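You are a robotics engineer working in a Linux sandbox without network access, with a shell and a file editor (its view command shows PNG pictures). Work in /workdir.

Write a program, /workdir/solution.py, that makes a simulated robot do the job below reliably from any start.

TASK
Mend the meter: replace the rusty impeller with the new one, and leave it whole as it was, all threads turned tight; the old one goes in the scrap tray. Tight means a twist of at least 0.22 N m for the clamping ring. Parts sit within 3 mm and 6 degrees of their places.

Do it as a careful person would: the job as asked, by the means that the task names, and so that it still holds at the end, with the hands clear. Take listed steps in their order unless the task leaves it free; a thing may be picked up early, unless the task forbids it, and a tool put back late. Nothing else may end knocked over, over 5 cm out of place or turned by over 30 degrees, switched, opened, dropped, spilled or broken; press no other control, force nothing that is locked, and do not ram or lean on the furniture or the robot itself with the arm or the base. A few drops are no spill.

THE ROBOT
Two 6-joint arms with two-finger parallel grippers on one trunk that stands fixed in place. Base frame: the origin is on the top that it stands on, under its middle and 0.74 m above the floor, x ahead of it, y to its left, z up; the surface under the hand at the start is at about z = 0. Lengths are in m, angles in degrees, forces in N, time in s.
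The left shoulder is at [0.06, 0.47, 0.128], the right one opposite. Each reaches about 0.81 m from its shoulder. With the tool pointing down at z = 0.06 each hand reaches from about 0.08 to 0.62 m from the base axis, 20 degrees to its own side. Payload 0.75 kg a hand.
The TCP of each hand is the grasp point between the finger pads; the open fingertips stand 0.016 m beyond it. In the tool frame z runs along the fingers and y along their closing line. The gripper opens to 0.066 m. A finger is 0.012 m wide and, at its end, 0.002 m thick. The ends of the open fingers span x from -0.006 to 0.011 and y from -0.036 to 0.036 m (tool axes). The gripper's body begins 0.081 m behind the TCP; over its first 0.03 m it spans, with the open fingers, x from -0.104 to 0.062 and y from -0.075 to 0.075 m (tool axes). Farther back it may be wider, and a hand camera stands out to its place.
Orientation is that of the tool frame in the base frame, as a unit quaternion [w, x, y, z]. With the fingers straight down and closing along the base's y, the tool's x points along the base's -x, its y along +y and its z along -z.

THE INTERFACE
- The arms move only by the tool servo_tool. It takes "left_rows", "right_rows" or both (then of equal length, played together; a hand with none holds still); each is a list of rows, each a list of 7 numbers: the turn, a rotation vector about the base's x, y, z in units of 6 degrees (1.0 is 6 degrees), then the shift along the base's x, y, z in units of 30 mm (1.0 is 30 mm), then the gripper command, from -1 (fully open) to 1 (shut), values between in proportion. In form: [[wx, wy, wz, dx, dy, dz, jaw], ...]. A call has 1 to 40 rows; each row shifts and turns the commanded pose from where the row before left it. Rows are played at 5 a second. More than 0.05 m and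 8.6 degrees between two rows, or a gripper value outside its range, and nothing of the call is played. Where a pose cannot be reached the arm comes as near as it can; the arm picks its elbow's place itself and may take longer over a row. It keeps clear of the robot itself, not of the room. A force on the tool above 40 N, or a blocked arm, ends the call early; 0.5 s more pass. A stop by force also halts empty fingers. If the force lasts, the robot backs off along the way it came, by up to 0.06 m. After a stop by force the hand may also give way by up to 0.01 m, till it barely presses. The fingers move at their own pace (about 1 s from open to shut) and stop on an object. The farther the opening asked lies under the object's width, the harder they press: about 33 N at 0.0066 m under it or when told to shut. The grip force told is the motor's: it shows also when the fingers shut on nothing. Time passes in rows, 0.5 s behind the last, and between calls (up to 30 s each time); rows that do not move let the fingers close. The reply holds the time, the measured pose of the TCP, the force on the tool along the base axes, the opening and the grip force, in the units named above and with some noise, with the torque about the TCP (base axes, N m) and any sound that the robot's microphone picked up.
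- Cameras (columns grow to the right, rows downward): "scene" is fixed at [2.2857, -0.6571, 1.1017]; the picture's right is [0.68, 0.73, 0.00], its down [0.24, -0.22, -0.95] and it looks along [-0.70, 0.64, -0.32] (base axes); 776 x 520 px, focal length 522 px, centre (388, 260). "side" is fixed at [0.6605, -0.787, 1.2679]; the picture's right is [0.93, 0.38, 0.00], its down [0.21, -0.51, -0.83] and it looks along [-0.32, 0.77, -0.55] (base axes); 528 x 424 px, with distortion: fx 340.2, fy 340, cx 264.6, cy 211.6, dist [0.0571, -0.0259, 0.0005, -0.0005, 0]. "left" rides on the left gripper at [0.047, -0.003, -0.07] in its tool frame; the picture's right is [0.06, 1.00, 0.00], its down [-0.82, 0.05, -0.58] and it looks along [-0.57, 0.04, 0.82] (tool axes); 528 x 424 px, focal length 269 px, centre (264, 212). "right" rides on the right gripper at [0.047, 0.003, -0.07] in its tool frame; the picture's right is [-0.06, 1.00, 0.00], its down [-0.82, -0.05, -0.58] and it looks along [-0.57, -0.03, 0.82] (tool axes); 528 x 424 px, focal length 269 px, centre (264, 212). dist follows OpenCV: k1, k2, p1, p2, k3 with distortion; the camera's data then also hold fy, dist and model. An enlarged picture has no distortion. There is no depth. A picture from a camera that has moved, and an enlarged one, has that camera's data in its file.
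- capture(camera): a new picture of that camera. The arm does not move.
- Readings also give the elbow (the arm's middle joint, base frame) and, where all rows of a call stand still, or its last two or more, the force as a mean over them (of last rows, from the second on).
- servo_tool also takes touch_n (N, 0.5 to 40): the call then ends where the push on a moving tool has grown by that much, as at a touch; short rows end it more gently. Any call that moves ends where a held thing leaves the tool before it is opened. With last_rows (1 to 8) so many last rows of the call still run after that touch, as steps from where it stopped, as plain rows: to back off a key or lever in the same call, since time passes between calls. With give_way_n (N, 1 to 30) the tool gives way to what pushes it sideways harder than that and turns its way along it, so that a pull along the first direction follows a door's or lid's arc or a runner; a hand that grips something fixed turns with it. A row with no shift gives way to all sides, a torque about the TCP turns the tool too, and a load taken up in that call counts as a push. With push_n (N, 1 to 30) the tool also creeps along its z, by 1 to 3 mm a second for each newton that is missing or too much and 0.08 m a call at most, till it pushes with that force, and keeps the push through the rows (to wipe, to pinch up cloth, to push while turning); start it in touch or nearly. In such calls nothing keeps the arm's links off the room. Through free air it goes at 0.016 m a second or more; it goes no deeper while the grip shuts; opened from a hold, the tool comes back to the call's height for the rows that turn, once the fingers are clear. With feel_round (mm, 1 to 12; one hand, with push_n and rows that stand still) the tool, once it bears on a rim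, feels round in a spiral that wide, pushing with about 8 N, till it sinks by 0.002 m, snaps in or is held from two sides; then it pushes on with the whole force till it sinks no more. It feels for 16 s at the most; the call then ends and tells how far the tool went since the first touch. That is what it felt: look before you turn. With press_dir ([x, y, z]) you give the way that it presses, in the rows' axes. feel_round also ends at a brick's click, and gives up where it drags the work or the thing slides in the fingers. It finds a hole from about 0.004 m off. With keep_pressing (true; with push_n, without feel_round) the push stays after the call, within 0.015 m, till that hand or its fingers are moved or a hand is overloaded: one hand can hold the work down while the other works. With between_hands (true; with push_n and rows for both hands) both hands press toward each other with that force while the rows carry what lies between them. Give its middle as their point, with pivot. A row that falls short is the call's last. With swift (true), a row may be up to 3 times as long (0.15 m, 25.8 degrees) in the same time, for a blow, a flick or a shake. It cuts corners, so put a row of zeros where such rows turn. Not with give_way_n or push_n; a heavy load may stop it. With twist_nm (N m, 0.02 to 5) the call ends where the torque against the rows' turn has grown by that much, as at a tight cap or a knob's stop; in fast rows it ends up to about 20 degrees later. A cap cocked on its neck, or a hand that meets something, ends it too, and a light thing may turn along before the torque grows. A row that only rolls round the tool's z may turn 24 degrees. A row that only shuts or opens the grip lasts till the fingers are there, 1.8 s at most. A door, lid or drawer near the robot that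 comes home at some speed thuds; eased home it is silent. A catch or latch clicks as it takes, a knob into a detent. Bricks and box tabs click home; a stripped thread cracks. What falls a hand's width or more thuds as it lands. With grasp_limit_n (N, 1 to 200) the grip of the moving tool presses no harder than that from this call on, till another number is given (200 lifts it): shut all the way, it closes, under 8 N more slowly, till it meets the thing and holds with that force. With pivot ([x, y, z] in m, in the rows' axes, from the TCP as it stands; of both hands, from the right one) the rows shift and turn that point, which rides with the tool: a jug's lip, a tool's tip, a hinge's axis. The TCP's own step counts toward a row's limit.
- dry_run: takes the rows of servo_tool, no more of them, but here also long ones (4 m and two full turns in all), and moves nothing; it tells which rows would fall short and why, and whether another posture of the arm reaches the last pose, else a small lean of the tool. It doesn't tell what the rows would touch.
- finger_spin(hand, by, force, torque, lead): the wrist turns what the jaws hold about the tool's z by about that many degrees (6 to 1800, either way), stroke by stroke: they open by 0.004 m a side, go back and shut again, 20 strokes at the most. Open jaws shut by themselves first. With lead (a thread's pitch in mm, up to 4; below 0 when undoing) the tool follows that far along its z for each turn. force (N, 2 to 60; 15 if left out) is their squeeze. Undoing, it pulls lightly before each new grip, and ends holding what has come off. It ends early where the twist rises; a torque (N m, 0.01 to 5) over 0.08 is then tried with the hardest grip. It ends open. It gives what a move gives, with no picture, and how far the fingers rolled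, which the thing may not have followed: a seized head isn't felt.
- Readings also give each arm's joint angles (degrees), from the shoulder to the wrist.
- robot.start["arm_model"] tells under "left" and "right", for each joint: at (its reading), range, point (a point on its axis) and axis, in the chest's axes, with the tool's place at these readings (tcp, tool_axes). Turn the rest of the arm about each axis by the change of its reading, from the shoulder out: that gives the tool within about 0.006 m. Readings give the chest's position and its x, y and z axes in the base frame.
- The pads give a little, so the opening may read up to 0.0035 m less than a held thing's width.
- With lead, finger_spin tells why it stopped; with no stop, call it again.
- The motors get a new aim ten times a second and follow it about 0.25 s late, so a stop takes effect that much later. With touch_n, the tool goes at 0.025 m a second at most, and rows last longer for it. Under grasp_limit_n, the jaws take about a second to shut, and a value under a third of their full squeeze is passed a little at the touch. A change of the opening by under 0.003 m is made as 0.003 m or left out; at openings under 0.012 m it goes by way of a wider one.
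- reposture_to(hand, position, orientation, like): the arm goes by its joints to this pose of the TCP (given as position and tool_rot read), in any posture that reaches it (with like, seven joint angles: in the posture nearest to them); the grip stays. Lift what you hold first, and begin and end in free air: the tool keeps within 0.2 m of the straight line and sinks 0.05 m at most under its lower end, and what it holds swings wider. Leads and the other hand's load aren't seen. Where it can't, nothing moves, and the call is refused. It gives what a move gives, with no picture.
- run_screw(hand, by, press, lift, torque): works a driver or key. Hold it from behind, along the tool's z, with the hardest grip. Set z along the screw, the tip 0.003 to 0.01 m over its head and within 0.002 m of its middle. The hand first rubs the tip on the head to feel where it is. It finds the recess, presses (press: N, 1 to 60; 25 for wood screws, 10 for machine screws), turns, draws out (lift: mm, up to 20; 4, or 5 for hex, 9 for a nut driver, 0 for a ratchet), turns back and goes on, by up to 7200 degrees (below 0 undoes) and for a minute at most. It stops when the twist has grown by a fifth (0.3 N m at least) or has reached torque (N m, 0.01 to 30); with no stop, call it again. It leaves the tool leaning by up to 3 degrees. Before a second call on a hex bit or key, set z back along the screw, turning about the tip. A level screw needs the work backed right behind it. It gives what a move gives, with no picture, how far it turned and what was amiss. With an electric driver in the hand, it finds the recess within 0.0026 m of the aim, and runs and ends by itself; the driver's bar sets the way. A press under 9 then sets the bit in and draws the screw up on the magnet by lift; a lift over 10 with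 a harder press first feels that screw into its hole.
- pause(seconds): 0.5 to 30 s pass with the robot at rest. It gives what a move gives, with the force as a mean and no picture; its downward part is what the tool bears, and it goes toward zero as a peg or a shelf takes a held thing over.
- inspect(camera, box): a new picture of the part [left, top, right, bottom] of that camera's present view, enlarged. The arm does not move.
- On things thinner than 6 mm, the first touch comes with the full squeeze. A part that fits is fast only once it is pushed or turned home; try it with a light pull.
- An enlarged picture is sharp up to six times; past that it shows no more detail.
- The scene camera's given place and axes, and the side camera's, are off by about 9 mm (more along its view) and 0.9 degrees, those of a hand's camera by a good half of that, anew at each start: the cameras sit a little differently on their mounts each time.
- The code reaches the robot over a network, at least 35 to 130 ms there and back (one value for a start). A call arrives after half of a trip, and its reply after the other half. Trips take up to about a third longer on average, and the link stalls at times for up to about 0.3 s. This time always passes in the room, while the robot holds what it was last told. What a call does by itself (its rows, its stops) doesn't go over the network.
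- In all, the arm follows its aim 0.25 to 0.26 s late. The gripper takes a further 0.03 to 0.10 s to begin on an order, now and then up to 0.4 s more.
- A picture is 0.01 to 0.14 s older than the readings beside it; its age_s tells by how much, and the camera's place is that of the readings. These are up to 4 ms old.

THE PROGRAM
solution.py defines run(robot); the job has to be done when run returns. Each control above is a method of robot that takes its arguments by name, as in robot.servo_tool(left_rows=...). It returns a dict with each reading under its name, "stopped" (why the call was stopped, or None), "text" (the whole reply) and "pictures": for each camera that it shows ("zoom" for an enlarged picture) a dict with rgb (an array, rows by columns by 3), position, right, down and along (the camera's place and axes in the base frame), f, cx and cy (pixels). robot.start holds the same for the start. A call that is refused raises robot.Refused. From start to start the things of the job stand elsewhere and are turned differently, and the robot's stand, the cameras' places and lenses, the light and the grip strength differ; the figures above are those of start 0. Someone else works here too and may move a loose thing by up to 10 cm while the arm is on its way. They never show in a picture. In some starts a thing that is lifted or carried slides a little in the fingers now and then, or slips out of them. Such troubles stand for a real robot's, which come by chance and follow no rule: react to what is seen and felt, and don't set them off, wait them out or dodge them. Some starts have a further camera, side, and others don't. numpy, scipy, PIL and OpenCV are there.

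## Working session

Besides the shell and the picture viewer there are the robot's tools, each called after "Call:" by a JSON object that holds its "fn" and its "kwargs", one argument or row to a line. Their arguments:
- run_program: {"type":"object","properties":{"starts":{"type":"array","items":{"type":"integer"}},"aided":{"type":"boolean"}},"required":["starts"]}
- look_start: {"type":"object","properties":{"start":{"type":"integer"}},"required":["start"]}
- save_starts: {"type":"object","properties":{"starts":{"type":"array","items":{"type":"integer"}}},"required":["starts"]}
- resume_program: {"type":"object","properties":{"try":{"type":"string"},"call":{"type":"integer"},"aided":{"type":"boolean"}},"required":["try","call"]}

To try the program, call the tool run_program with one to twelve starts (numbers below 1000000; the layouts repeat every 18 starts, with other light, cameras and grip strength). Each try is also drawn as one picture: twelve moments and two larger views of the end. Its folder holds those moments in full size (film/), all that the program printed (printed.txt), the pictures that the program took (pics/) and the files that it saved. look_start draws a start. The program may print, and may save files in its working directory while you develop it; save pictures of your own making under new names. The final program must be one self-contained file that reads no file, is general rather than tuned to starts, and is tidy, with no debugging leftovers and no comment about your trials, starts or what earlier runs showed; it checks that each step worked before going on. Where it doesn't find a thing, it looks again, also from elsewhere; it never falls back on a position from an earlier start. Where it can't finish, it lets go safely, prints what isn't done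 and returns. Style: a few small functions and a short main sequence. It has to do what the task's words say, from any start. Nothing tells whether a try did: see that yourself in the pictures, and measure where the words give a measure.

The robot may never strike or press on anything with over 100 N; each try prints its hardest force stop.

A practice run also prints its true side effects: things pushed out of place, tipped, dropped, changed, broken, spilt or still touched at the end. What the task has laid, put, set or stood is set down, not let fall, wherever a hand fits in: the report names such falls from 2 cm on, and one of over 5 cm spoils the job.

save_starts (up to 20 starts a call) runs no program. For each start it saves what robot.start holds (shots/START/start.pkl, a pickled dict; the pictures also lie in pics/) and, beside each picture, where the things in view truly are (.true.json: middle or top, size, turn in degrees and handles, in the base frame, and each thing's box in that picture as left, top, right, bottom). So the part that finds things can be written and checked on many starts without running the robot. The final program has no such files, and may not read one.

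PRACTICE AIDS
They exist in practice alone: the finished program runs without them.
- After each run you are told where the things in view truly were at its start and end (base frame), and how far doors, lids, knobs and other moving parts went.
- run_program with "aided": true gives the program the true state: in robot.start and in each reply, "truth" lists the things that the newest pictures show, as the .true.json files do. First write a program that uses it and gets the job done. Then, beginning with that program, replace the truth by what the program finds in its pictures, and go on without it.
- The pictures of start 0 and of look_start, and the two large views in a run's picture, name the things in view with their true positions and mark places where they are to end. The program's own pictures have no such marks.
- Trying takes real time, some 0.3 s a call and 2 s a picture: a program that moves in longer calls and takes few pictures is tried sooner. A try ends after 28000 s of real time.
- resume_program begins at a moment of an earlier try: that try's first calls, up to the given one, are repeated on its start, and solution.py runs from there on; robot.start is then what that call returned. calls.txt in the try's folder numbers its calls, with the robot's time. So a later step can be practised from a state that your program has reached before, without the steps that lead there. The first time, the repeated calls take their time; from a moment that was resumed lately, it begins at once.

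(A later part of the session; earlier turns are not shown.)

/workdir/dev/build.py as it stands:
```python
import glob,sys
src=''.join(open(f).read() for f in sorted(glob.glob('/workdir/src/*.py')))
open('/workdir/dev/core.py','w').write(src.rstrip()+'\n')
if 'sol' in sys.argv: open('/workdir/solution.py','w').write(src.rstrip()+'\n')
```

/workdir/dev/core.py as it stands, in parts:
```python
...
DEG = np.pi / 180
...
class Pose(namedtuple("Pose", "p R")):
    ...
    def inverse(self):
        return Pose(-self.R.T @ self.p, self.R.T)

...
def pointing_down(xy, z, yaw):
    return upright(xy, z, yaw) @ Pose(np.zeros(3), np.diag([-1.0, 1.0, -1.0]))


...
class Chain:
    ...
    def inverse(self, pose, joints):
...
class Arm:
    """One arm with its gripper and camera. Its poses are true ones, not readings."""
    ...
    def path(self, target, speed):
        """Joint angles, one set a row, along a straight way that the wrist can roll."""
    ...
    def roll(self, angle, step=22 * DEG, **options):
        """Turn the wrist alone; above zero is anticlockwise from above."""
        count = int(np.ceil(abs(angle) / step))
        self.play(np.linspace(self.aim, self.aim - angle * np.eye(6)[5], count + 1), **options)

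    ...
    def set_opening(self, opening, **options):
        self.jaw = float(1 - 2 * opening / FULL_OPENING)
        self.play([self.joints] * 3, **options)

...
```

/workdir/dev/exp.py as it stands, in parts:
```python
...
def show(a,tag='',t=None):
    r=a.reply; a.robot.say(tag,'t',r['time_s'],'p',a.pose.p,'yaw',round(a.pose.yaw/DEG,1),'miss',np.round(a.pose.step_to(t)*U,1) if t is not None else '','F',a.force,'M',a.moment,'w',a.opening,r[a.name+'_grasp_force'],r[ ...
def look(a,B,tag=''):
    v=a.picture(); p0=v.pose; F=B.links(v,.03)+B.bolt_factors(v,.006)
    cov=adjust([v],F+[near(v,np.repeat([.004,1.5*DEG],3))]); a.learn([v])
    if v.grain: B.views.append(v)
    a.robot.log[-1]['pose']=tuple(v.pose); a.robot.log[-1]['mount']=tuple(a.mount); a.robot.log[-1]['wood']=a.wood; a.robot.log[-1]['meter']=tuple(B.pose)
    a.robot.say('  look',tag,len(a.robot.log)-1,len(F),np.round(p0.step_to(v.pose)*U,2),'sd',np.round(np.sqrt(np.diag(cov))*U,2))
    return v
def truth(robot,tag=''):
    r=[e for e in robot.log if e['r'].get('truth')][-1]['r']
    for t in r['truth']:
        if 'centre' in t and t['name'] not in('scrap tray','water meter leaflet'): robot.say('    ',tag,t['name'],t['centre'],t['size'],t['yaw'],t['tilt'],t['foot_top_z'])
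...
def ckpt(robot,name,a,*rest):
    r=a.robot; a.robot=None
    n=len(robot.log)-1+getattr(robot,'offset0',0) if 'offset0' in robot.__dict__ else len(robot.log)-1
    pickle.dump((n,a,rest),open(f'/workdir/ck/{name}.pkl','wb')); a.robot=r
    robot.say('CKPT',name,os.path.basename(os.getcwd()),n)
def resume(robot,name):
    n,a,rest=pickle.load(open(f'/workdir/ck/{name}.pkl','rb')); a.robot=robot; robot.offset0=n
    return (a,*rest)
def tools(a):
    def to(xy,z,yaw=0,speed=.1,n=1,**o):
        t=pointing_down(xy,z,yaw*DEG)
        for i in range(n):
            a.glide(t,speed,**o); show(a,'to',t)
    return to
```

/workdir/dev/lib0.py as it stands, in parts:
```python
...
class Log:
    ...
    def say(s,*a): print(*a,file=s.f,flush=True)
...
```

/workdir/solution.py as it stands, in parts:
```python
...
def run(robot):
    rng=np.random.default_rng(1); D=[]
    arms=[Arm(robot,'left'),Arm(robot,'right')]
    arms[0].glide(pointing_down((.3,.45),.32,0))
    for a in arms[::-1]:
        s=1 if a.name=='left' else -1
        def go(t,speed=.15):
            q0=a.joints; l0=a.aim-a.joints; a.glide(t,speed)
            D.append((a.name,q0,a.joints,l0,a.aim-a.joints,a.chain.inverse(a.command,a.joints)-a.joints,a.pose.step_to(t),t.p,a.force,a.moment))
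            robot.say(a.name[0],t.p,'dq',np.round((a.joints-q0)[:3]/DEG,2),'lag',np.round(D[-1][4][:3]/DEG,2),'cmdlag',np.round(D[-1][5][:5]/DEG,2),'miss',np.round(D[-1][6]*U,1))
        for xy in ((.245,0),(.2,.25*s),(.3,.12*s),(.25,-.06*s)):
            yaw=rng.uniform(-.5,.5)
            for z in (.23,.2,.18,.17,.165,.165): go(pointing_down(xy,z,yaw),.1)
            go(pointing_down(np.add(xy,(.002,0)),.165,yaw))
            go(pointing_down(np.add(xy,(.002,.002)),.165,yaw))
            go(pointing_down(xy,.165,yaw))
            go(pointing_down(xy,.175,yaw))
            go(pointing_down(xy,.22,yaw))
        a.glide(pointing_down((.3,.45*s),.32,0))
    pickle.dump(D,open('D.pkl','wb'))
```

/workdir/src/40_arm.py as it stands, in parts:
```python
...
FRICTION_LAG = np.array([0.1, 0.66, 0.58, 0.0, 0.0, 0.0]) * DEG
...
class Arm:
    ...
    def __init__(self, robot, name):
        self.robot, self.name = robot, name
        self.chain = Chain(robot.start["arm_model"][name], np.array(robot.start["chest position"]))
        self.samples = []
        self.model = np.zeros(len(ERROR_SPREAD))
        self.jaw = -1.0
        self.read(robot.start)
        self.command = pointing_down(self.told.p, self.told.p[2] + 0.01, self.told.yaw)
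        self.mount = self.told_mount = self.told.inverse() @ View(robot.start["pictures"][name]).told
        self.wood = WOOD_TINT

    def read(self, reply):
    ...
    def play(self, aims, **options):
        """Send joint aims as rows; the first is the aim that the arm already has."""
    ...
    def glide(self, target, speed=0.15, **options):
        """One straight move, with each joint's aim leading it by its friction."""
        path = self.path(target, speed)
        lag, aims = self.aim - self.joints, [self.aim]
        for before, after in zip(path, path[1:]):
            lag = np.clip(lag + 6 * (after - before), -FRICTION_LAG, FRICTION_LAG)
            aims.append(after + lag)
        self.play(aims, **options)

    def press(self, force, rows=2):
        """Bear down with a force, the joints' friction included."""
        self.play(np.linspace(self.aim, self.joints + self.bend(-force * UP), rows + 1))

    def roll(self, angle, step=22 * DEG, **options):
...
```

```bash
cd /workdir; for s in 0 4; do cut -c1-200 runs/015_start$s/log.txt; echo; done; python3 - <<'EOF'
import sys; sys.path.insert(0,'/workdir/dev')
from core import *
import pickle
st=pickle.load(open('shots/0/start.pkl','rb'))
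class R: start=st
a=Arm(R,'right')
for z in (.02,.05,.1,.13,.16,.2,.25,.3,.35):
    q=a.joints; r=.3
    try:
        while 1:
            q=a.chain.inverse(pointing_down((.06+r*.6,-.47+r*.8),z,0),q); r+=.002
    except Trouble: print(z,round(r,3),np.round(q/DEG))
print(st['arm_model']['right']['range'])
EOF
```

```text
r [0.245 0.    0.23 ] dq [  8.7   22.44 -22.88] lag [ 0.01  0.32 -0.51] cmdlag [ 0.09  0.63 -3.57  0.06  1.48] miss [ 0.5  0.4  4.7  0.3  0.  -0.1]
r [0.245 0.    0.2  ] dq [-0.04 -0.42  6.7 ] lag [-0.06 -1.16  0.17] cmdlag [-0.02 -1.66 -1.25 -0.01  0.79] miss [-0.7 -2.3  5.2  1.  -0.3 -0.1]
r [0.245 0.    0.18 ] dq [ 0.01 -2.19  7.79] lag [-0.01 -1.14  0.26] cmdlag [-0.12 -1.34 -1.74  0.01  0.89] miss [ 1.2  2.   6.2  0.9 -0.3 -0. ]
r [0.245 0.    0.17 ] dq [-0.05 -0.24  1.54] lag [-0.01 -0.48  0.43] cmdlag [-0.21 -0.97 -1.63 -0.03  0.7 ] miss [ 0.6  1.1  2.1  0.5 -0.2 -0. ]
r [0.245 0.    0.165] dq [-0.08  0.16  0.27] lag [-0.15 -0.49  0.42] cmdlag [-0.14 -1.48 -0.91 -0.16  0.16] miss [-0.3 -0.1 -0.1  0.2 -0.2  0.1]
r [0.245 0.    0.165] dq [ 0.01 -0.16  0.54] lag [ 0.06 -0.73  0.3 ] cmdlag [ 0.04 -1.54 -1.18 -0.2   0.59] miss [ 0.   0.   1.3  0.1 -0.2  0.1]
r [0.247 0.    0.165] dq [-0.09  0.05 -0.11] lag [-0.13  0.21 -0.25] cmdlag [-0.24 -0.16 -2.55 -0.03  1.12] miss [ 0.4 -0.3  1.2  0.   0.   0.2]
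r [0.247 0.002 0.165] dq [-0.01  0.58 -1.12] lag [ 0.    0.5  -0.56] cmdlag [-0.03  0.18 -2.77 -0.07  1.24] miss [-0.5 -0.7  0.5 -0.1 -0.  -0.1]
r [0.245 0.    0.165] dq [-0.02 -0.43  1.21] lag [ 0.37 -0.64  0.58] cmdlag [ 0.24 -1.44 -1.42 -0.07  0.87] miss [-1.3  0.8  3.   0.5 -0.2 -0.1]
r [0.245 0.    0.175] dq [ 0.03 -0.53 -1.86] lag [ 0.05 -0.82 -0.64] cmdlag [ 0.12 -1.17 -2.81 -0.09  1.17] miss [-1.2  0.4 -1.4 -0.3  0.1  0.1]
r [0.245 0.    0.22 ] dq [  0.06   1.58 -10.73] lag [ 0.23  0.52 -0.43] cmdlag [ 0.26  0.77 -3.94 -0.14  2.  ] miss [-0.4  0.7  2.  -0.5  0.1  0.1]
r [ 0.2  -0.25  0.23] dq [-10.61 -50.5   61.92] lag [-0.17 -0.31  0.58] cmdlag [-0.34 -0.84 -0.48 -0.14  0.63] miss [ -1.3  -4.4 -10.9  -0.5   0.3   0.3]
r [ 0.2  -0.25  0.2 ] dq [-0.44 -0.65  8.12] lag [-0.13  0.11  0.63] cmdlag [-0.1  -0.18 -0.68 -0.06  0.53] miss [ 0.1  2.1 -1.4 -0.2  0.2  0.2]
r [ 0.2  -0.25  0.18] dq [-0.05  1.33  3.21] lag [0.06 0.33 0.55] cmdlag [ 0.41 -0.04 -0.62 -0.05  0.35] miss [-1.2  0.5  1.3  0.2 -0.1  0.2]
r [ 0.2  -0.25  0.17] dq [0.15 0.45 1.43] lag [0.01 0.38 0.58] cmdlag [ 0.57  0.13 -0.58 -0.13  0.26] miss [-0.2  0.3  0.7  0.4 -0.3 -0.1]
r [ 0.2   -0.25   0.165] dq [0.38 0.03 0.81] lag [ 0.08 -0.26  0.65] cmdlag [ 0.36 -0.7  -0.46 -0.05  0.19] miss [ 0.7 -1.   0.   0.1  0.  -0.4]
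r [ 0.2   -0.25   0.165] dq [-0.04 -0.36  0.12] lag [ 0.02 -0.42  0.38] cmdlag [-0.03 -0.83 -0.57 -0.05  0.13] miss [ 1.1  0.  -1.  -0.   0.1 -0.4]
r [ 0.202 -0.25   0.165] dq [-0.49  0.68  0.  ] lag [-0.03  0.2  -0.77] cmdlag [-0.23 -0.06 -1.48 -0.13  0.17] miss [ 0.7 -0.1  2.1  0.3 -0.2  0. ]
r [ 0.202 -0.248  0.165] dq [-0.21  0.58 -0.27] lag [ 0.07  0.28 -0.67] cmdlag [ 0.22  0.1  -1.69 -0.12  0.54] miss [-1.   1.1  3.4  0.5 -0.3  0.2]
r [ 0.2   -0.25   0.165] dq [ 0.42 -0.89  0.01] lag [ 0.04 -0.52  0.45] cmdlag [ 0.27 -1.   -0.18 -0.04  0.2 ] miss [-0.4  0.1 -0.6  0.2 -0.1  0.2]
r [ 0.2   -0.25   0.175] dq [ 0.   -0.66 -1.05] lag [-0.02 -0.6  -0.83] cmdlag [ 0.42 -0.89 -1.63 -0.04  0.53] miss [0.2 1.  1.  0.1 0.  0.2]
r [ 0.2  -0.25  0.22] dq [ 0.34 -1.13 -7.67] lag [ 0.05 -0.31 -0.64] cmdlag [ 0.28 -0.66 -1.82  0.04  0.92] miss [ 1.1  0.1  1.  -0.1  0.2  0. ]
r [ 0.3  -0.12  0.23] dq [ -1.87  31.76 -37.63] lag [ 0.02  0.46 -0.59] cmdlag [-0.18  0.25 -2.56 -0.16  1.16] miss [ 3.4 -0.4  4.6  0.5 -0.3 -0.9]
r [ 0.3  -0.12  0.2 ] dq [-0.64  0.15  4.72] lag [-0.13 -0.81  0.56] cmdlag [-0.09 -1.23 -0.95 -0.13  0.47] miss [-1.2  1.3  0.4  0.5 -0.3  0.2]
r [ 0.3  -0.12  0.18] dq [ 0.12 -0.01  3.25] lag [ 0.15 -0.59  0.45] cmdlag [ 0.25 -1.19 -0.25  0.12 -0.1 ] miss [-1.8  0.3 -2.7  0.2  0.2  0.2]
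r [ 0.3  -0.12  0.17] dq [ 0.03 -0.09  2.86] lag [-0.03 -0.12  0.42] cmdlag [ 0.39 -0.39 -0.68  0.08  0.37] miss [-0.6  1.4  1.5  0.   0.2  0.2]
r [ 0.3   -0.12   0.165] dq [0.3  0.85 0.22] lag [0.07 0.44 0.52] cmdlag [ 0.4  -0.21 -0.41  0.1   0.25] miss [ 0.5 -0.8  3.9  0.6 -0.1 -0.1]
r [ 0.3   -0.12   0.165] dq [ 0.   -0.45  0.14] lag [ 0.07 -0.82  0.46] cmdlag [-0.   -1.39 -0.48  0.19  0.25] miss [ 1.4 -0.4  1.3  0.2 -0.  -0.1]
r [ 0.302 -0.12   0.165] dq [-0.6   0.55 -0.54] lag [-0.11  0.49 -0.68] cmdlag [ 0.02 -0.18 -1.62 -0.07  0.39] miss [-0.5  0.1  2.6  0.3 -0.4  0.3]
r [ 0.302 -0.118  0.165] dq [ 0.21 -0.02 -0.01] lag [ 0.22 -0.52 -0.46] cmdlag [ 0.31 -0.84 -1.88  0.02  0.61] miss [-0.4  1.1  2.4  0.2 -0.   0.1]
r [ 0.3   -0.12   0.165] dq [ 0.09 -0.11  0.1 ] lag [ 0.03 -0.72  0.61] cmdlag [ 0.3  -1.34 -0.73 -0.04  0.71] miss [-1.1 -0.5  2.1  0.3 -0.2  0. ]
r [ 0.3   -0.12   0.175] dq [ 0.07 -0.58 -1.34] lag [ 0.14 -0.73 -0.7 ] cmdlag [ 0.38 -1.2  -2.19 -0.09  0.75] miss [ 0.7  0.8  0.8  0.4 -0.3 -0.1]
r [ 0.3  -0.12  0.22] dq [-0.06 -0.67 -7.91] lag [-0.03 -0.64 -0.63] cmdlag [ 0.37 -0.92 -2.27 -0.24  0.8 ] miss [ 0.6  0.6 -0.5 -0.1 -0.1 -0.1]

r [0.245 0.    0.23 ] dq [15.13  7.37 -8.29] lag [ 0.16  0.47 -0.35] cmdlag [-0.1  -0.13 -1.45 -0.33  0.38] miss [ 2.7 -2.3  1.2  0.  -0.2 -0.2]
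r [0.245 0.    0.2  ] dq [-0.31 -2.48 10.6 ] lag [-0.17 -1.    0.2 ] cmdlag [-0.43 -1.49 -0.78 -0.15  0.44] miss [ 0.1  0.2  3.3  0.5 -0.2 -0. ]
r [0.245 0.    0.18 ] dq [ 0.01 -0.61  5.54] lag [ 0.05 -0.91  0.37] cmdlag [-0.34 -1.57 -0.98 -0.11  0.71] miss [ 0.   0.5  6.7  0.7 -0.2 -0. ]
r [0.245 0.    0.17 ] dq [-0.03 -0.21  1.61] lag [-0.03 -1.09  0.18] cmdlag [-0.28 -1.71 -0.72 -0.11  0.44] miss [-0.1  0.6  3.2  0.6 -0.2 -0. ]
r [0.245 0.    0.165] dq [ 0.01 -0.38  2.16] lag [-0.08 -1.02  0.28] cmdlag [-0.12 -1.36 -1.39 -0.11  0.96] miss [ 0.4  1.7  6.2  0.6 -0.2 -0. ]
r [0.245 0.    0.165] dq [ 0.05 -0.16 -1.27] lag [ 0.08 -0.52 -0.6 ] cmdlag [ 0.03 -0.92 -2.05 -0.04  0.82] miss [-0.1 -0.1 -1.8 -0.1  0.1 -0. ]
r [0.247 0.    0.165] dq [-0.11  0.12  0.46] lag [-0.08  0.04  0.39] cmdlag [-0.24 -0.05 -1.76 -0.11  1.01] miss [ 1.2  0.1  1.7  0.   0.  -0.1]
r [0.247 0.002 0.165] dq [-0.19  1.26 -2.25] lag [-0.    0.4  -0.52] cmdlag [-0.11 -0.05 -1.9  -0.17  0.64] miss [-1.7 -1.3  1.1  0.1 -0.1 -0. ]
r [0.245 0.    0.165] dq [ 0.03 -0.71  1.53] lag [-0.05 -0.69  0.48] cmdlag [ 0.21 -1.57 -0.56 -0.12  0.14] miss [-1.7  1.4  2.8  0.8 -0.3 -0. ]
r [0.245 0.    0.175] dq [ 0.21 -0.72 -1.46] lag [ 0.12 -0.87 -0.55] cmdlag [ 0.4  -1.28 -1.84 -0.08  0.6 ] miss [-0.7 -0.5 -1.2 -0.5  0.2 -0. ]
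r [0.245 0.    0.22 ] dq [  0.12   2.26 -11.98] lag [ 0.08  0.71 -0.2 ] cmdlag [ 0.31  0.42 -2.54 -0.08  1.08] miss [ 0.7 -0.2  1.8  0.   0.  -0. ]
r [ 0.2  -0.25  0.23] dq [-10.49 -51.73  63.76] lag [-0.1  -0.34  0.41] cmdlag [-0.45 -0.86  0.11 -0.16  0.02] miss [  1.1  -3.7 -10.2  -0.8   0.4   0.2]
r [ 0.2  -0.25  0.2 ] dq [-1.08  0.15  7.96] lag [-0.1   0.13  0.38] cmdlag [ 0.06  0.4  -0.35 -0.15 -0.09] miss [-0.2  4.   2.1  0.4 -0.3 -0.1]
r [ 0.2  -0.25  0.18] dq [0.09 1.14 3.17] lag [0.1  0.23 0.37] cmdlag [ 0.68  0.59 -0.57 -0.14 -0.14] miss [-0.7  2.5  3.7  0.7 -0.4 -0.1]
r [ 0.2  -0.25  0.17] dq [0.33 0.57 1.27] lag [0.13 0.29 0.43] cmdlag [ 0.76  0.25 -0.43 -0.22 -0.26] miss [ 0.1  0.4  2.8  0.6 -0.5  0. ]
r [ 0.2   -0.25   0.165] dq [ 0.31 -0.43  0.85] lag [ 0.13 -0.37  0.5 ] cmdlag [ 0.51 -0.6  -0.42 -0.13  0.01] miss [ 0.5 -0.6  0.2 -0.2  0.2  0. ]
r [ 0.2   -0.25   0.165] dq [ 0.05 -0.24  0.14] lag [-0.11 -0.45  0.32] cmdlag [ 0.07 -0.7  -0.49 -0.13  0.11] miss [ 1.  -0.2 -0.2 -0.3  0.3  0. ]
r [ 0.202 -0.25   0.165] dq [-0.72  0.76 -0.35] lag [-0.11  0.17 -0.67] cmdlag [ 0.16  0.21 -1.5  -0.38  0.34] miss [ 0.2 -0.6  1.5 -0.1 -0.2  0. ]
r [ 0.202 -0.248  0.165] dq [ 0.05  0.71 -0.46] lag [ 0.11  0.22 -0.65] cmdlag [ 0.45  0.18 -1.4  -0.37  0.22] miss [-0.3  0.3  2.4  0.5 -0.6  0. ]
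r [ 0.2   -0.25   0.165] dq [ 0.   -1.17  0.7 ] lag [ 0.11 -0.4   0.55] cmdlag [ 0.84 -0.64 -0.35 -0.53  0.  ] miss [-0.2  2.   0.6  0.2 -0.3  0.2]
r [ 0.2   -0.25   0.175] dq [ 0.4  -0.57 -1.8 ] lag [ 0.17 -0.4  -0.61] cmdlag [ 0.7  -0.46 -1.63 -0.38  0.37] miss [-0.1 -0.2 -1.2 -0.3  0.2 -0.4]
r [ 0.2  -0.25  0.22] dq [ 0.12 -1.14 -7.54] lag [ 0.04 -0.43 -0.64] cmdlag [ 0.5  -0.57 -1.62 -0.13  0.64] miss [-0.6 -0.4 -0.6 -0.5  0.6  0.2]
r [ 0.3  -0.12  0.23] dq [ -1.3   32.48 -37.97] lag [-0.07  0.43 -0.47] cmdlag [-0.44 -0.12 -1.84  0.04  0.87] miss [ 3.8 -3.8  6.1  0.7 -0.2 -0.8]
r [ 0.3  -0.12  0.2 ] dq [-1.15 -0.96  5.83] lag [-0.06 -0.71  0.5 ] cmdlag [-0.12 -1.03 -0.93  0.08  0.49] miss [-1.1  3.3 -0.5  0.3 -0.2  0.7]
r [ 0.3  -0.12  0.18] dq [0.02 0.84 2.85] lag [0.12 0.57 0.56] cmdlag [ 0.4   0.15 -0.7   0.05  0.01] miss [-1.6  2.2  0.6  0.7 -0.5  0.6]
r [ 0.3  -0.12  0.17] dq [ 0.09 -0.1   1.96] lag [-0.06 -0.58  0.53] cmdlag [ 0.64 -1.21 -0.53 -0.16 -0.11] miss [-1.1  0.4  0.1 -0.  -0.2  0.1]
r [ 0.3   -0.12   0.165] dq [ 0.54 -0.14  1.36] lag [-0.02 -0.45  0.38] cmdlag [ 0.42 -0.6  -0.99 -0.15  0.44] miss [ 2.5 -1.3  1.1 -0.2 -0.1 -0.4]
r [ 0.3   -0.12   0.165] dq [-0.   -0.03 -0.66] lag [-0.14  0.1  -0.56] cmdlag [-0.04 -0.32 -1.55 -0.08  0.38] miss [ 1.3 -2.6 -2.6 -0.5  0.2 -0.4]
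r [ 0.302 -0.12   0.165] dq [-0.35  0.59 -0.12] lag [-0.03  0.53 -0.53] cmdlag [-0.15  0.04 -1.51 -0.13  0.38] miss [ 0.9 -1.   1.2  0.1 -0.1  0. ]
r [ 0.302 -0.118  0.165] dq [-0.1   0.47 -0.63] lag [-0.14  0.46 -0.46] cmdlag [-0.15 -0.07 -1.49 -0.19  0.39] miss [-0.6 -0.2  1.4  0.2 -0.3  0. ]
r [ 0.3   -0.12   0.165] dq [-0.02 -0.68  1.01] lag [ 0.01 -0.67  0.43] cmdlag [ 0.24 -1.19 -0.76 -0.2   0.44] miss [-0.2  1.5  1.6  0.4 -0.4  0. ]
r [ 0.3   -0.12   0.175] dq [ 0.2  -0.53 -1.88] lag [ 0.16 -0.73 -0.38] cmdlag [ 0.32 -1.1  -1.49  0.01  0.17] miss [-0.6  0.3 -2.1  0.   0.2  0.1]
r [ 0.3  -0.12  0.22] dq [-0.02 -0.4  -7.62] lag [ 0.07 -0.78 -0.6 ] cmdlag [ 0.37 -0.82 -1.87  0.07  0.39] miss [-0.8  0.6  0.1 -0.1  0.4  0.1]

0.02 0.6 [53. 67. 17.  0. 96. 53.]
0.05 0.594 [53. 63. 19.  0. 98. 53.]
0.1 0.582 [ 53.  59.  18.   0. 103.  53.]
0.13 0.572 [ 53.  56.  18.   0. 106.  53.]
0.16 0.56 [ 53.  52.  20.   0. 108.  53.]
0.2 0.542 [ 53.  48.  19.   0. 113.  53.]
0.25 0.514 [ 53.  43.  18.   0. 119.  53.]
0.3 0.48 [ 53.  39.  15.   0. 126.  53.]
0.35 0.436 [ 53.  32.  16.   0. 132.  53.]
[[-175.0, 175.0], [-104.0, 70.0], [0.0, 0.0], [2.0, 178.0], [-175.0, 175.0], [-105.0, 126.0], [-175.0, 175.0]]
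```

```bash
cd /workdir; python3 - <<'EOF'
import re
s=open('src/40_arm.py').read()
s=s.replace('''        path = self.path(target, speed)
        lag, aims = self.aim - self.joints, [self.aim]
        for before, after in zip(path, path[1:]):
            lag = np.clip(lag + 6 * (after - before), -FRICTION_LAG, FRICTION_LAG)
            aims.append(after + lag)
        self.play(aims, **options)
''','''        path = self.path(target, speed)
        lag, aims = self.aim - self.joints, [self.aim]
        for before, after in zip(path, path[1:]):
            lag = np.clip(lag + 6 * (after - before), -self.friction[0], self.friction[1])
            aims.append(after + lag)
        self.play(aims, **options)
        late_motion = self.joints - path[0] if len(path) < 4 else path[-1] - path[-3]
        for row, way in zip(self.friction, (-1, 1)):
            felt = np.clip(way * (self.aim - self.joints), 0.25 * FRICTION_LAG, 1.8 * FRICTION_LAG)
            np.copyto(row, felt, where=way * late_motion > 0.15 * DEG)
''')
s=s.replace('''        self.jaw = -1.0
''','''        self.jaw = -1.0
        self.friction = np.array([FRICTION_LAG, FRICTION_LAG])
''')
open('src/40_arm.py','w').write(s)
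s=open('solution.py').read()
s=s.replace("(.25,-.06*s)","(.25,-.02*s)").replace("for z in (.23,.2,.18,.17,.165,.165): go(pointing_down(xy,z,yaw),.1)","for z,v in zip((.22,.19,.175,.168,.163,.16),(.15,.08,.04,.02,.02,.02)): go(pointing_down(xy,z,yaw),v)").replace(".165,yaw",".16,yaw").replace(".175,yaw",".17,yaw")
s=s.replace("pickle.dump(D,open('D.pkl','wb'))","pickle.dump(D,open('D.pkl','wb'))")
open('solution.py','w').write(s)
EOF
python3 dev/build.py; cat > dev/bench.py <<'EOF'
import sys,pickle,glob,numpy as np
np.set_printoptions(precision=1,suppress=True,linewidth=200)
M=np.array([[d[6] for d in pickle.load(open(f,'rb'))] for f in sorted(glob.glob(f'/workdir/runs/{sys.argv[1]}_*/D.pkl'))])
n=int(sys.argv[2]); M=M.reshape(-1,n,6)*np.repeat([1000,57.3],3)
for k in range(n):
    m=M[:,k]; lat=np.hypot(m[:,0],m[:,1]); print(k,'lat mean %.1f max %.1f | z mean %.1f sd %.1f min %.1f max %.1f | tilt max %.1f'%(lat.mean(),lat.max(),m[:,2].mean(),m[:,2].std(),m[:,2].min(),m[:,2].max(),np.hypot(m[:,3],m[:,4]).max()))
EOF
```

```text
(no output)
```

Call:
{"fn": "run_program", "kwargs": {
  "starts": [0,1,4,7],
  "aided": true
}}

```text
start 0: the program ran to its end; ended at 99 s after 91 calls; force stops 0; side effects: none; picture: runs/016_start0/film.png
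truly, at the start (base frame, m): new impeller middle [0.141, -0.167, 0.025], turned 99.0 degrees; meter register middle [0.245, 0.0, 0.087], turned 90.0 degrees; meter hood middle [0.245, 0.0, 0.077], turned 90.0 degrees; scrap top [0.02, 0.14, 0.004], turned 90.0 degrees; scrap tray middle [0.02, 0.14, 0.015], turned 90.0 degrees
truly, at the end (base frame, m): new impeller middle [0.141, -0.167, 0.025], turned 99.0 degrees; meter register middle [0.245, 0.0, 0.087], turned 90.0 degrees; meter hood middle [0.245, 0.0, 0.077], turned 90.0 degrees; scrap top [0.02, 0.14, 0.004], turned 90.0 degrees

start 1: the program ran to its end; ended at 99 s after 91 calls; force stops 0; side effects: none; picture: runs/016_start1/film.png
truly, at the start (base frame, m): new impeller middle [0.129, -0.061, 0.025], turned -60.0 degrees; meter register middle [0.245, 0.0, 0.087], turned 90.0 degrees; meter hood middle [0.245, 0.0, 0.077], turned 90.0 degrees; scrap top [0.02, 0.14, 0.004], turned 90.0 degrees; scrap tray middle [0.02, 0.14, 0.015], turned 90.0 degrees
truly, at the end (base frame, m): new impeller middle [0.129, -0.061, 0.025], turned -60.0 degrees; meter register middle [0.245, 0.0, 0.087], turned 90.0 degrees; meter hood middle [0.245, 0.0, 0.077], turned 90.0 degrees; scrap top [0.02, 0.14, 0.004], turned 90.0 degrees

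start 4: the program ran to its end; ended at 107 s after 91 calls; force stops 0; side effects: none; picture: runs/016_start4/film.png
truly, at the start (base frame, m): new impeller middle [0.123, -0.055, 0.025], turned 176.0 degrees; meter register middle [0.245, 0.0, 0.087], turned 90.0 degrees; meter hood middle [0.245, 0.0, 0.077], turned 90.0 degrees; scrap top [0.02, 0.14, 0.004], turned 90.0 degrees; scrap tray middle [0.02, 0.14, 0.015], turned 90.0 degrees
truly, at the end (base frame, m): new impeller middle [0.123, -0.055, 0.025], turned 176.0 degrees; meter register middle [0.245, 0.0, 0.087], turned 90.0 degrees; meter hood middle [0.245, 0.0, 0.077], turned 90.0 degrees; scrap top [0.02, 0.14, 0.004], turned 90.0 degrees

start 7: the program ran to its end; ended at 105 s after 91 calls; force stops 0; side effects: none; picture: runs/016_start7/film.png
truly, at the start (base frame, m): new impeller middle [0.141, -0.071, 0.025], turned 142.0 degrees; meter register middle [0.245, 0.0, 0.087], turned 90.0 degrees; meter hood middle [0.245, 0.0, 0.077], turned 90.0 degrees; scrap top [0.02, 0.14, 0.004], turned 90.0 degrees; scrap tray middle [0.02, 0.14, 0.015], turned 90.0 degrees
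truly, at the end (base frame, m): new impeller middle [0.141, -0.071, 0.025], turned 142.0 degrees; meter register middle [0.245, 0.0, 0.087], turned 90.0 degrees; meter hood middle [0.245, 0.0, 0.077], turned 90.0 degrees; scrap top [0.02, 0.14, 0.004], turned 90.0 degrees
```

```bash
cd /workdir; python3 dev/bench.py 016 11; cut -c1-200 runs/016_start7/log.txt | head -24
```

```text
0 lat mean 2.8 max 6.1 | z mean -0.2 sd 6.7 min -13.2 max 10.6 | tilt max 1.7
1 lat mean 1.7 max 4.1 | z mean 1.3 sd 1.9 min -2.6 max 5.4 | tilt max 1.0
2 lat mean 1.0 max 2.0 | z mean 0.3 sd 1.0 min -2.8 max 2.7 | tilt max 0.6
3 lat mean 0.8 max 1.9 | z mean -0.1 sd 0.9 min -3.2 max 1.3 | tilt max 0.4
4 lat mean 0.8 max 1.6 | z mean -0.1 sd 1.2 min -3.2 max 1.7 | tilt max 0.5
5 lat mean 0.7 max 2.0 | z mean -0.0 sd 1.1 min -2.5 max 3.0 | tilt max 0.4
6 lat mean 1.6 max 4.2 | z mean 0.7 sd 1.3 min -1.3 max 4.9 | tilt max 0.6
7 lat mean 1.2 max 2.6 | z mean 0.5 sd 1.8 min -4.0 max 4.5 | tilt max 0.6
8 lat mean 1.6 max 4.1 | z mean 0.1 sd 1.8 min -4.5 max 4.0 | tilt max 0.7
9 lat mean 1.4 max 2.9 | z mean 1.0 sd 1.7 min -1.9 max 6.8 | tilt max 0.7
10 lat mean 1.0 max 2.5 | z mean 0.8 sd 2.0 min -4.1 max 6.4 | tilt max 0.6
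r [0.245 0.    0.22 ] dq [ 17.28  18.16 -16.52] lag [-0.13  0.49 -0.3 ] cmdlag [ 0.09  0.19 -2.48 -0.23  0.87] miss [ 1.5 -0.7  3.4  0.3 -0.3 -0.5]
r [0.245 0.    0.19 ] dq [ 0.01 -1.55  8.36] lag [-0.11 -1.1   0.17] cmdlag [-0.   -1.46 -1.27 -0.21  0.68] miss [ 0.6 -1.1  2.7  0.3 -0.1 -0.1]
r [0.245 0.    0.175] dq [ 0.01 -0.49  3.16] lag [-0.06 -1.01  0.25] cmdlag [-0.11 -1.53 -1.12 -0.21  0.59] miss [ 0.9 -0.6 -0.2  0.3 -0.1 -0.1]
r [0.245 0.    0.168] dq [-0.06 -0.24  1.86] lag [-0.17 -1.    0.3 ] cmdlag [-0.21 -1.47 -1.31 -0.21  0.71] miss [ 0.6  0.   0.4  0.3 -0.1 -0. ]
r [0.245 0.    0.163] dq [-0.02 -0.    0.94] lag [-0.11 -0.81  0.36] cmdlag [-0.19 -1.38 -1.39 -0.21  0.78] miss [ 0.4 -0.1  0.3  0.3 -0.1 -0. ]
r [0.245 0.    0.16 ] dq [-0.02 -0.19  0.82] lag [ 0.03 -0.91  0.32] cmdlag [-0.21 -1.21 -1.69 -0.25  1.  ] miss [ 0.5  0.2 -0.1  0.2 -0.1 -0. ]
r [0.247 0.    0.16 ] dq [-0.26  0.12 -0.05] lag [-0.01  0.67 -0.32] cmdlag [-0.34  0.37 -2.73 -0.15  1.29] miss [-0.2  0.6  0.7  0.2  0.   0.2]
r [0.247 0.002 0.16 ] dq [ 0.02  0.67 -1.39] lag [-0.11  0.68 -0.36] cmdlag [-0.18  0.14 -2.48 -0.08  1.27] miss [-1.4 -0.2 -0.7  0.1  0.1  0.2]
r [0.245 0.    0.16 ] dq [-0.   -0.92  1.32] lag [-0.02 -0.8   0.34] cmdlag [ 0.22 -1.4  -1.53 -0.08  0.94] miss [-2.1  1.1 -1.9  0.1  0.1  0.2]
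r [0.245 0.    0.17 ] dq [ 0.22 -0.   -1.66] lag [ 0.02 -0.15 -0.57] cmdlag [ 0.32 -0.4  -2.36 -0.06  1.18] miss [-0.6 -0.1 -0.6 -0.1  0.2 -0. ]
r [0.245 0.    0.22 ] dq [  0.05   1.73 -11.75] lag [ 0.11  0.57 -0.28] cmdlag [ 0.34  0.81 -3.75 -0.08  1.94] miss [ 0.4  1.   3.8  0.1  0.1 -0. ]
r [ 0.2  -0.25  0.22] dq [-10.65 -51.05  63.8 ] lag [-0.1  -0.39  0.38] cmdlag [-0.07 -0.7  -0.57 -0.08  0.62] miss [ -1.5  -4.7 -12.8  -0.9   0.7   0. ]
r [ 0.2  -0.25  0.19] dq [-0.44  0.41  7.87] lag [-0.06  0.27  0.42] cmdlag [-0.03  0.24 -0.6   0.01  0.1 ] miss [ 0.6  1.9  0.2  0.5 -0.2  0. ]
r [ 0.2   -0.25   0.175] dq [-0.06  0.39  2.52] lag [-0.04  0.23  0.38] cmdlag [ 0.16  0.31 -0.67 -0.08  0.17] miss [-0.1  0.2  0.  -0.1 -0.  -0.4]
r [ 0.2   -0.25   0.168] dq [0.03 0.44 1.17] lag [0.16 0.32 0.39] cmdlag [ 0.24  0.17 -0.74  0.    0.46] miss [-0.7 -0.5  1.  -0.1  0.1  0.2]
r [ 0.2   -0.25   0.163] dq [ 0.01 -0.    0.73] lag [0.14 0.35 0.38] cmdlag [ 0.16  0.2  -0.7   0.01  0.4 ] miss [-0.2  0.2 -0.3 -0.1  0.1  0.2]
r [ 0.2  -0.25  0.16] dq [-0.08  0.09  0.49] lag [0.06 0.36 0.47] cmdlag [ 0.19  0.25 -0.69 -0.08  0.39] miss [-0.3  0.2 -0.4 -0.2  0.1  0.2]
r [ 0.202 -0.25   0.16 ] dq [-0.28  0.35 -0.08] lag [-0.06  0.25 -0.48] cmdlag [ 0.06  0.09 -1.49 -0.24  0.4 ] miss [ 0.6 -0.2  0.8 -0.2 -0.2  0.2]
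r [ 0.202 -0.248  0.16 ] dq [ 0.08  0.13 -0.06] lag [ 0.    0.31 -0.4 ] cmdlag [ 0.18  0.28 -1.67  0.01  0.52] miss [0.  1.8 1.1 0.  0.  0.2]
r [ 0.2  -0.25  0.16] dq [ 0.08 -0.21 -0.23] lag [ 0.11 -0.52 -0.01] cmdlag [ 0.46 -0.51 -1.11 -0.08  0.57] miss [-1.6 -0.8 -1.  -0.2  0.1 -0.1]
r [ 0.2  -0.25  0.17] dq [ 0.18 -0.66 -0.7 ] lag [ 0.06 -0.59 -0.6 ] cmdlag [ 0.4  -0.54 -1.68 -0.16  0.64] miss [ 1.1  1.4  2.4  0.1 -0.2 -0.3]
r [ 0.2  -0.25  0.22] dq [-0.02 -0.9  -9.35] lag [ 0.05 -0.57 -0.56] cmdlag [ 0.26 -0.59 -1.6  -0.24  0.53] miss [ 0.3 -0.2 -0.2  0.1 -0.3 -0.1]
r [ 0.3  -0.12  0.22] dq [ -1.63  30.99 -34.96] lag [-0.01  0.43 -0.51] cmdlag [-0.25  0.45 -2.41 -0.05  0.94] miss [ 2.8  0.   2.7  0.1 -0.2 -0.5]
r [ 0.3  -0.12  0.19] dq [-0.37  0.82  4.08] lag [-0.04  0.34  0.34] cmdlag [-0.21  0.02 -0.84 -0.02  0.42] miss [-0.9 -0.4  0.1  0.4 -0.4  0.3]
```

```bash
cd /workdir; python3 - <<'EOF'
s=open('dev/exp.py').read()
s=s.replace("a.robot=robot; robot.offset0=n","a.robot=robot; robot.offset0=n\n    if not hasattr(a,'friction'): a.friction=np.array([FRICTION_LAG]*2)")
open('dev/exp.py','w').write(s)
EOF
cat > solution.py <<'EOF'
import sys; sys.path.insert(0,'/workdir/dev')
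from exp import *
@main
def run(robot):
    a,B=resume(robot,'ringover'); M=(.245,0); to=tools(a)
    for z,v in ((.11,.08),(.098,.04),(.091,.02),(.086,.02),(.081,.02),(.076,.02)): to(M,z,158,v)
    look(a,B); truth(robot)
    for k in range(9):
        a.roll(-180*DEG,step=(22 if k<4 else 4)*DEG,twist_nm=.15); show(a,'turn'); robot.say(a.reply['text'][-300:] if a.reply['stopped'] else '')
        stopped=a.reply['stopped']
        look(a,B); truth(robot)
        if stopped: break
        a.set_opening(.066); show(a,'open')
        a.roll(180*DEG); show(a,'rollback')
        to(M,.079,158,.02); to(M,.077,158,.02)
        a.set_opening(0); show(a,'shut')
    robot.pause(seconds=.5); ckpt(robot,'nearly',a,B)
    for k in range(25):
        a.roll(-1.5*DEG); show(a,'turn')
        if a.moment[2]>.7: break
    look(a,B); truth(robot)
    robot.pause(seconds=.5); ckpt(robot,'tight',a,B)
EOF
```

```text
(no output)
```

Call:
{"fn": "resume_program", "kwargs": {
  "try": "013_start0",
  "call": 339,
  "aided": true
}}

```text
start 0: the program ran to its end; ended at 496 s after 68 calls; force stops 0; side effects: wm ring is still touched; picture: runs/017_start0/film.png
truly, at the start (base frame, m): new impeller middle [0.141, -0.167, 0.025], turned 99.0 degrees; meter register middle [0.245, 0.0, 0.087], turned 90.0 degrees; meter hood middle [0.245, 0.0, 0.077], turned 90.0 degrees; scrap top [0.02, 0.14, 0.004], turned 90.0 degrees; scrap tray middle [0.02, 0.14, 0.015], turned 90.0 degrees
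truly, at the end (base frame, m): sealing plate middle [0.245, 0.0, 0.07], turned 89.0 degrees; meter register middle [0.22, -0.201, 0.013], turned 90.0 degrees; clamping ring middle [0.245, 0.0, 0.066], turned 77.0 degrees; meter hood middle [0.342, -0.16, 0.027], turned 90.0 degrees; rusty impeller middle [0.251, -0.289, 0.025], turned 91.0 degrees; scrap top [0.02, 0.14, 0.004], turned 90.0 degrees; scrap tray middle [0.02, 0.14, 0.015], turned 90.0 degrees; water meter leaflet middle [-0.184, -0.03, 0.133], turned 90.0 degrees
```

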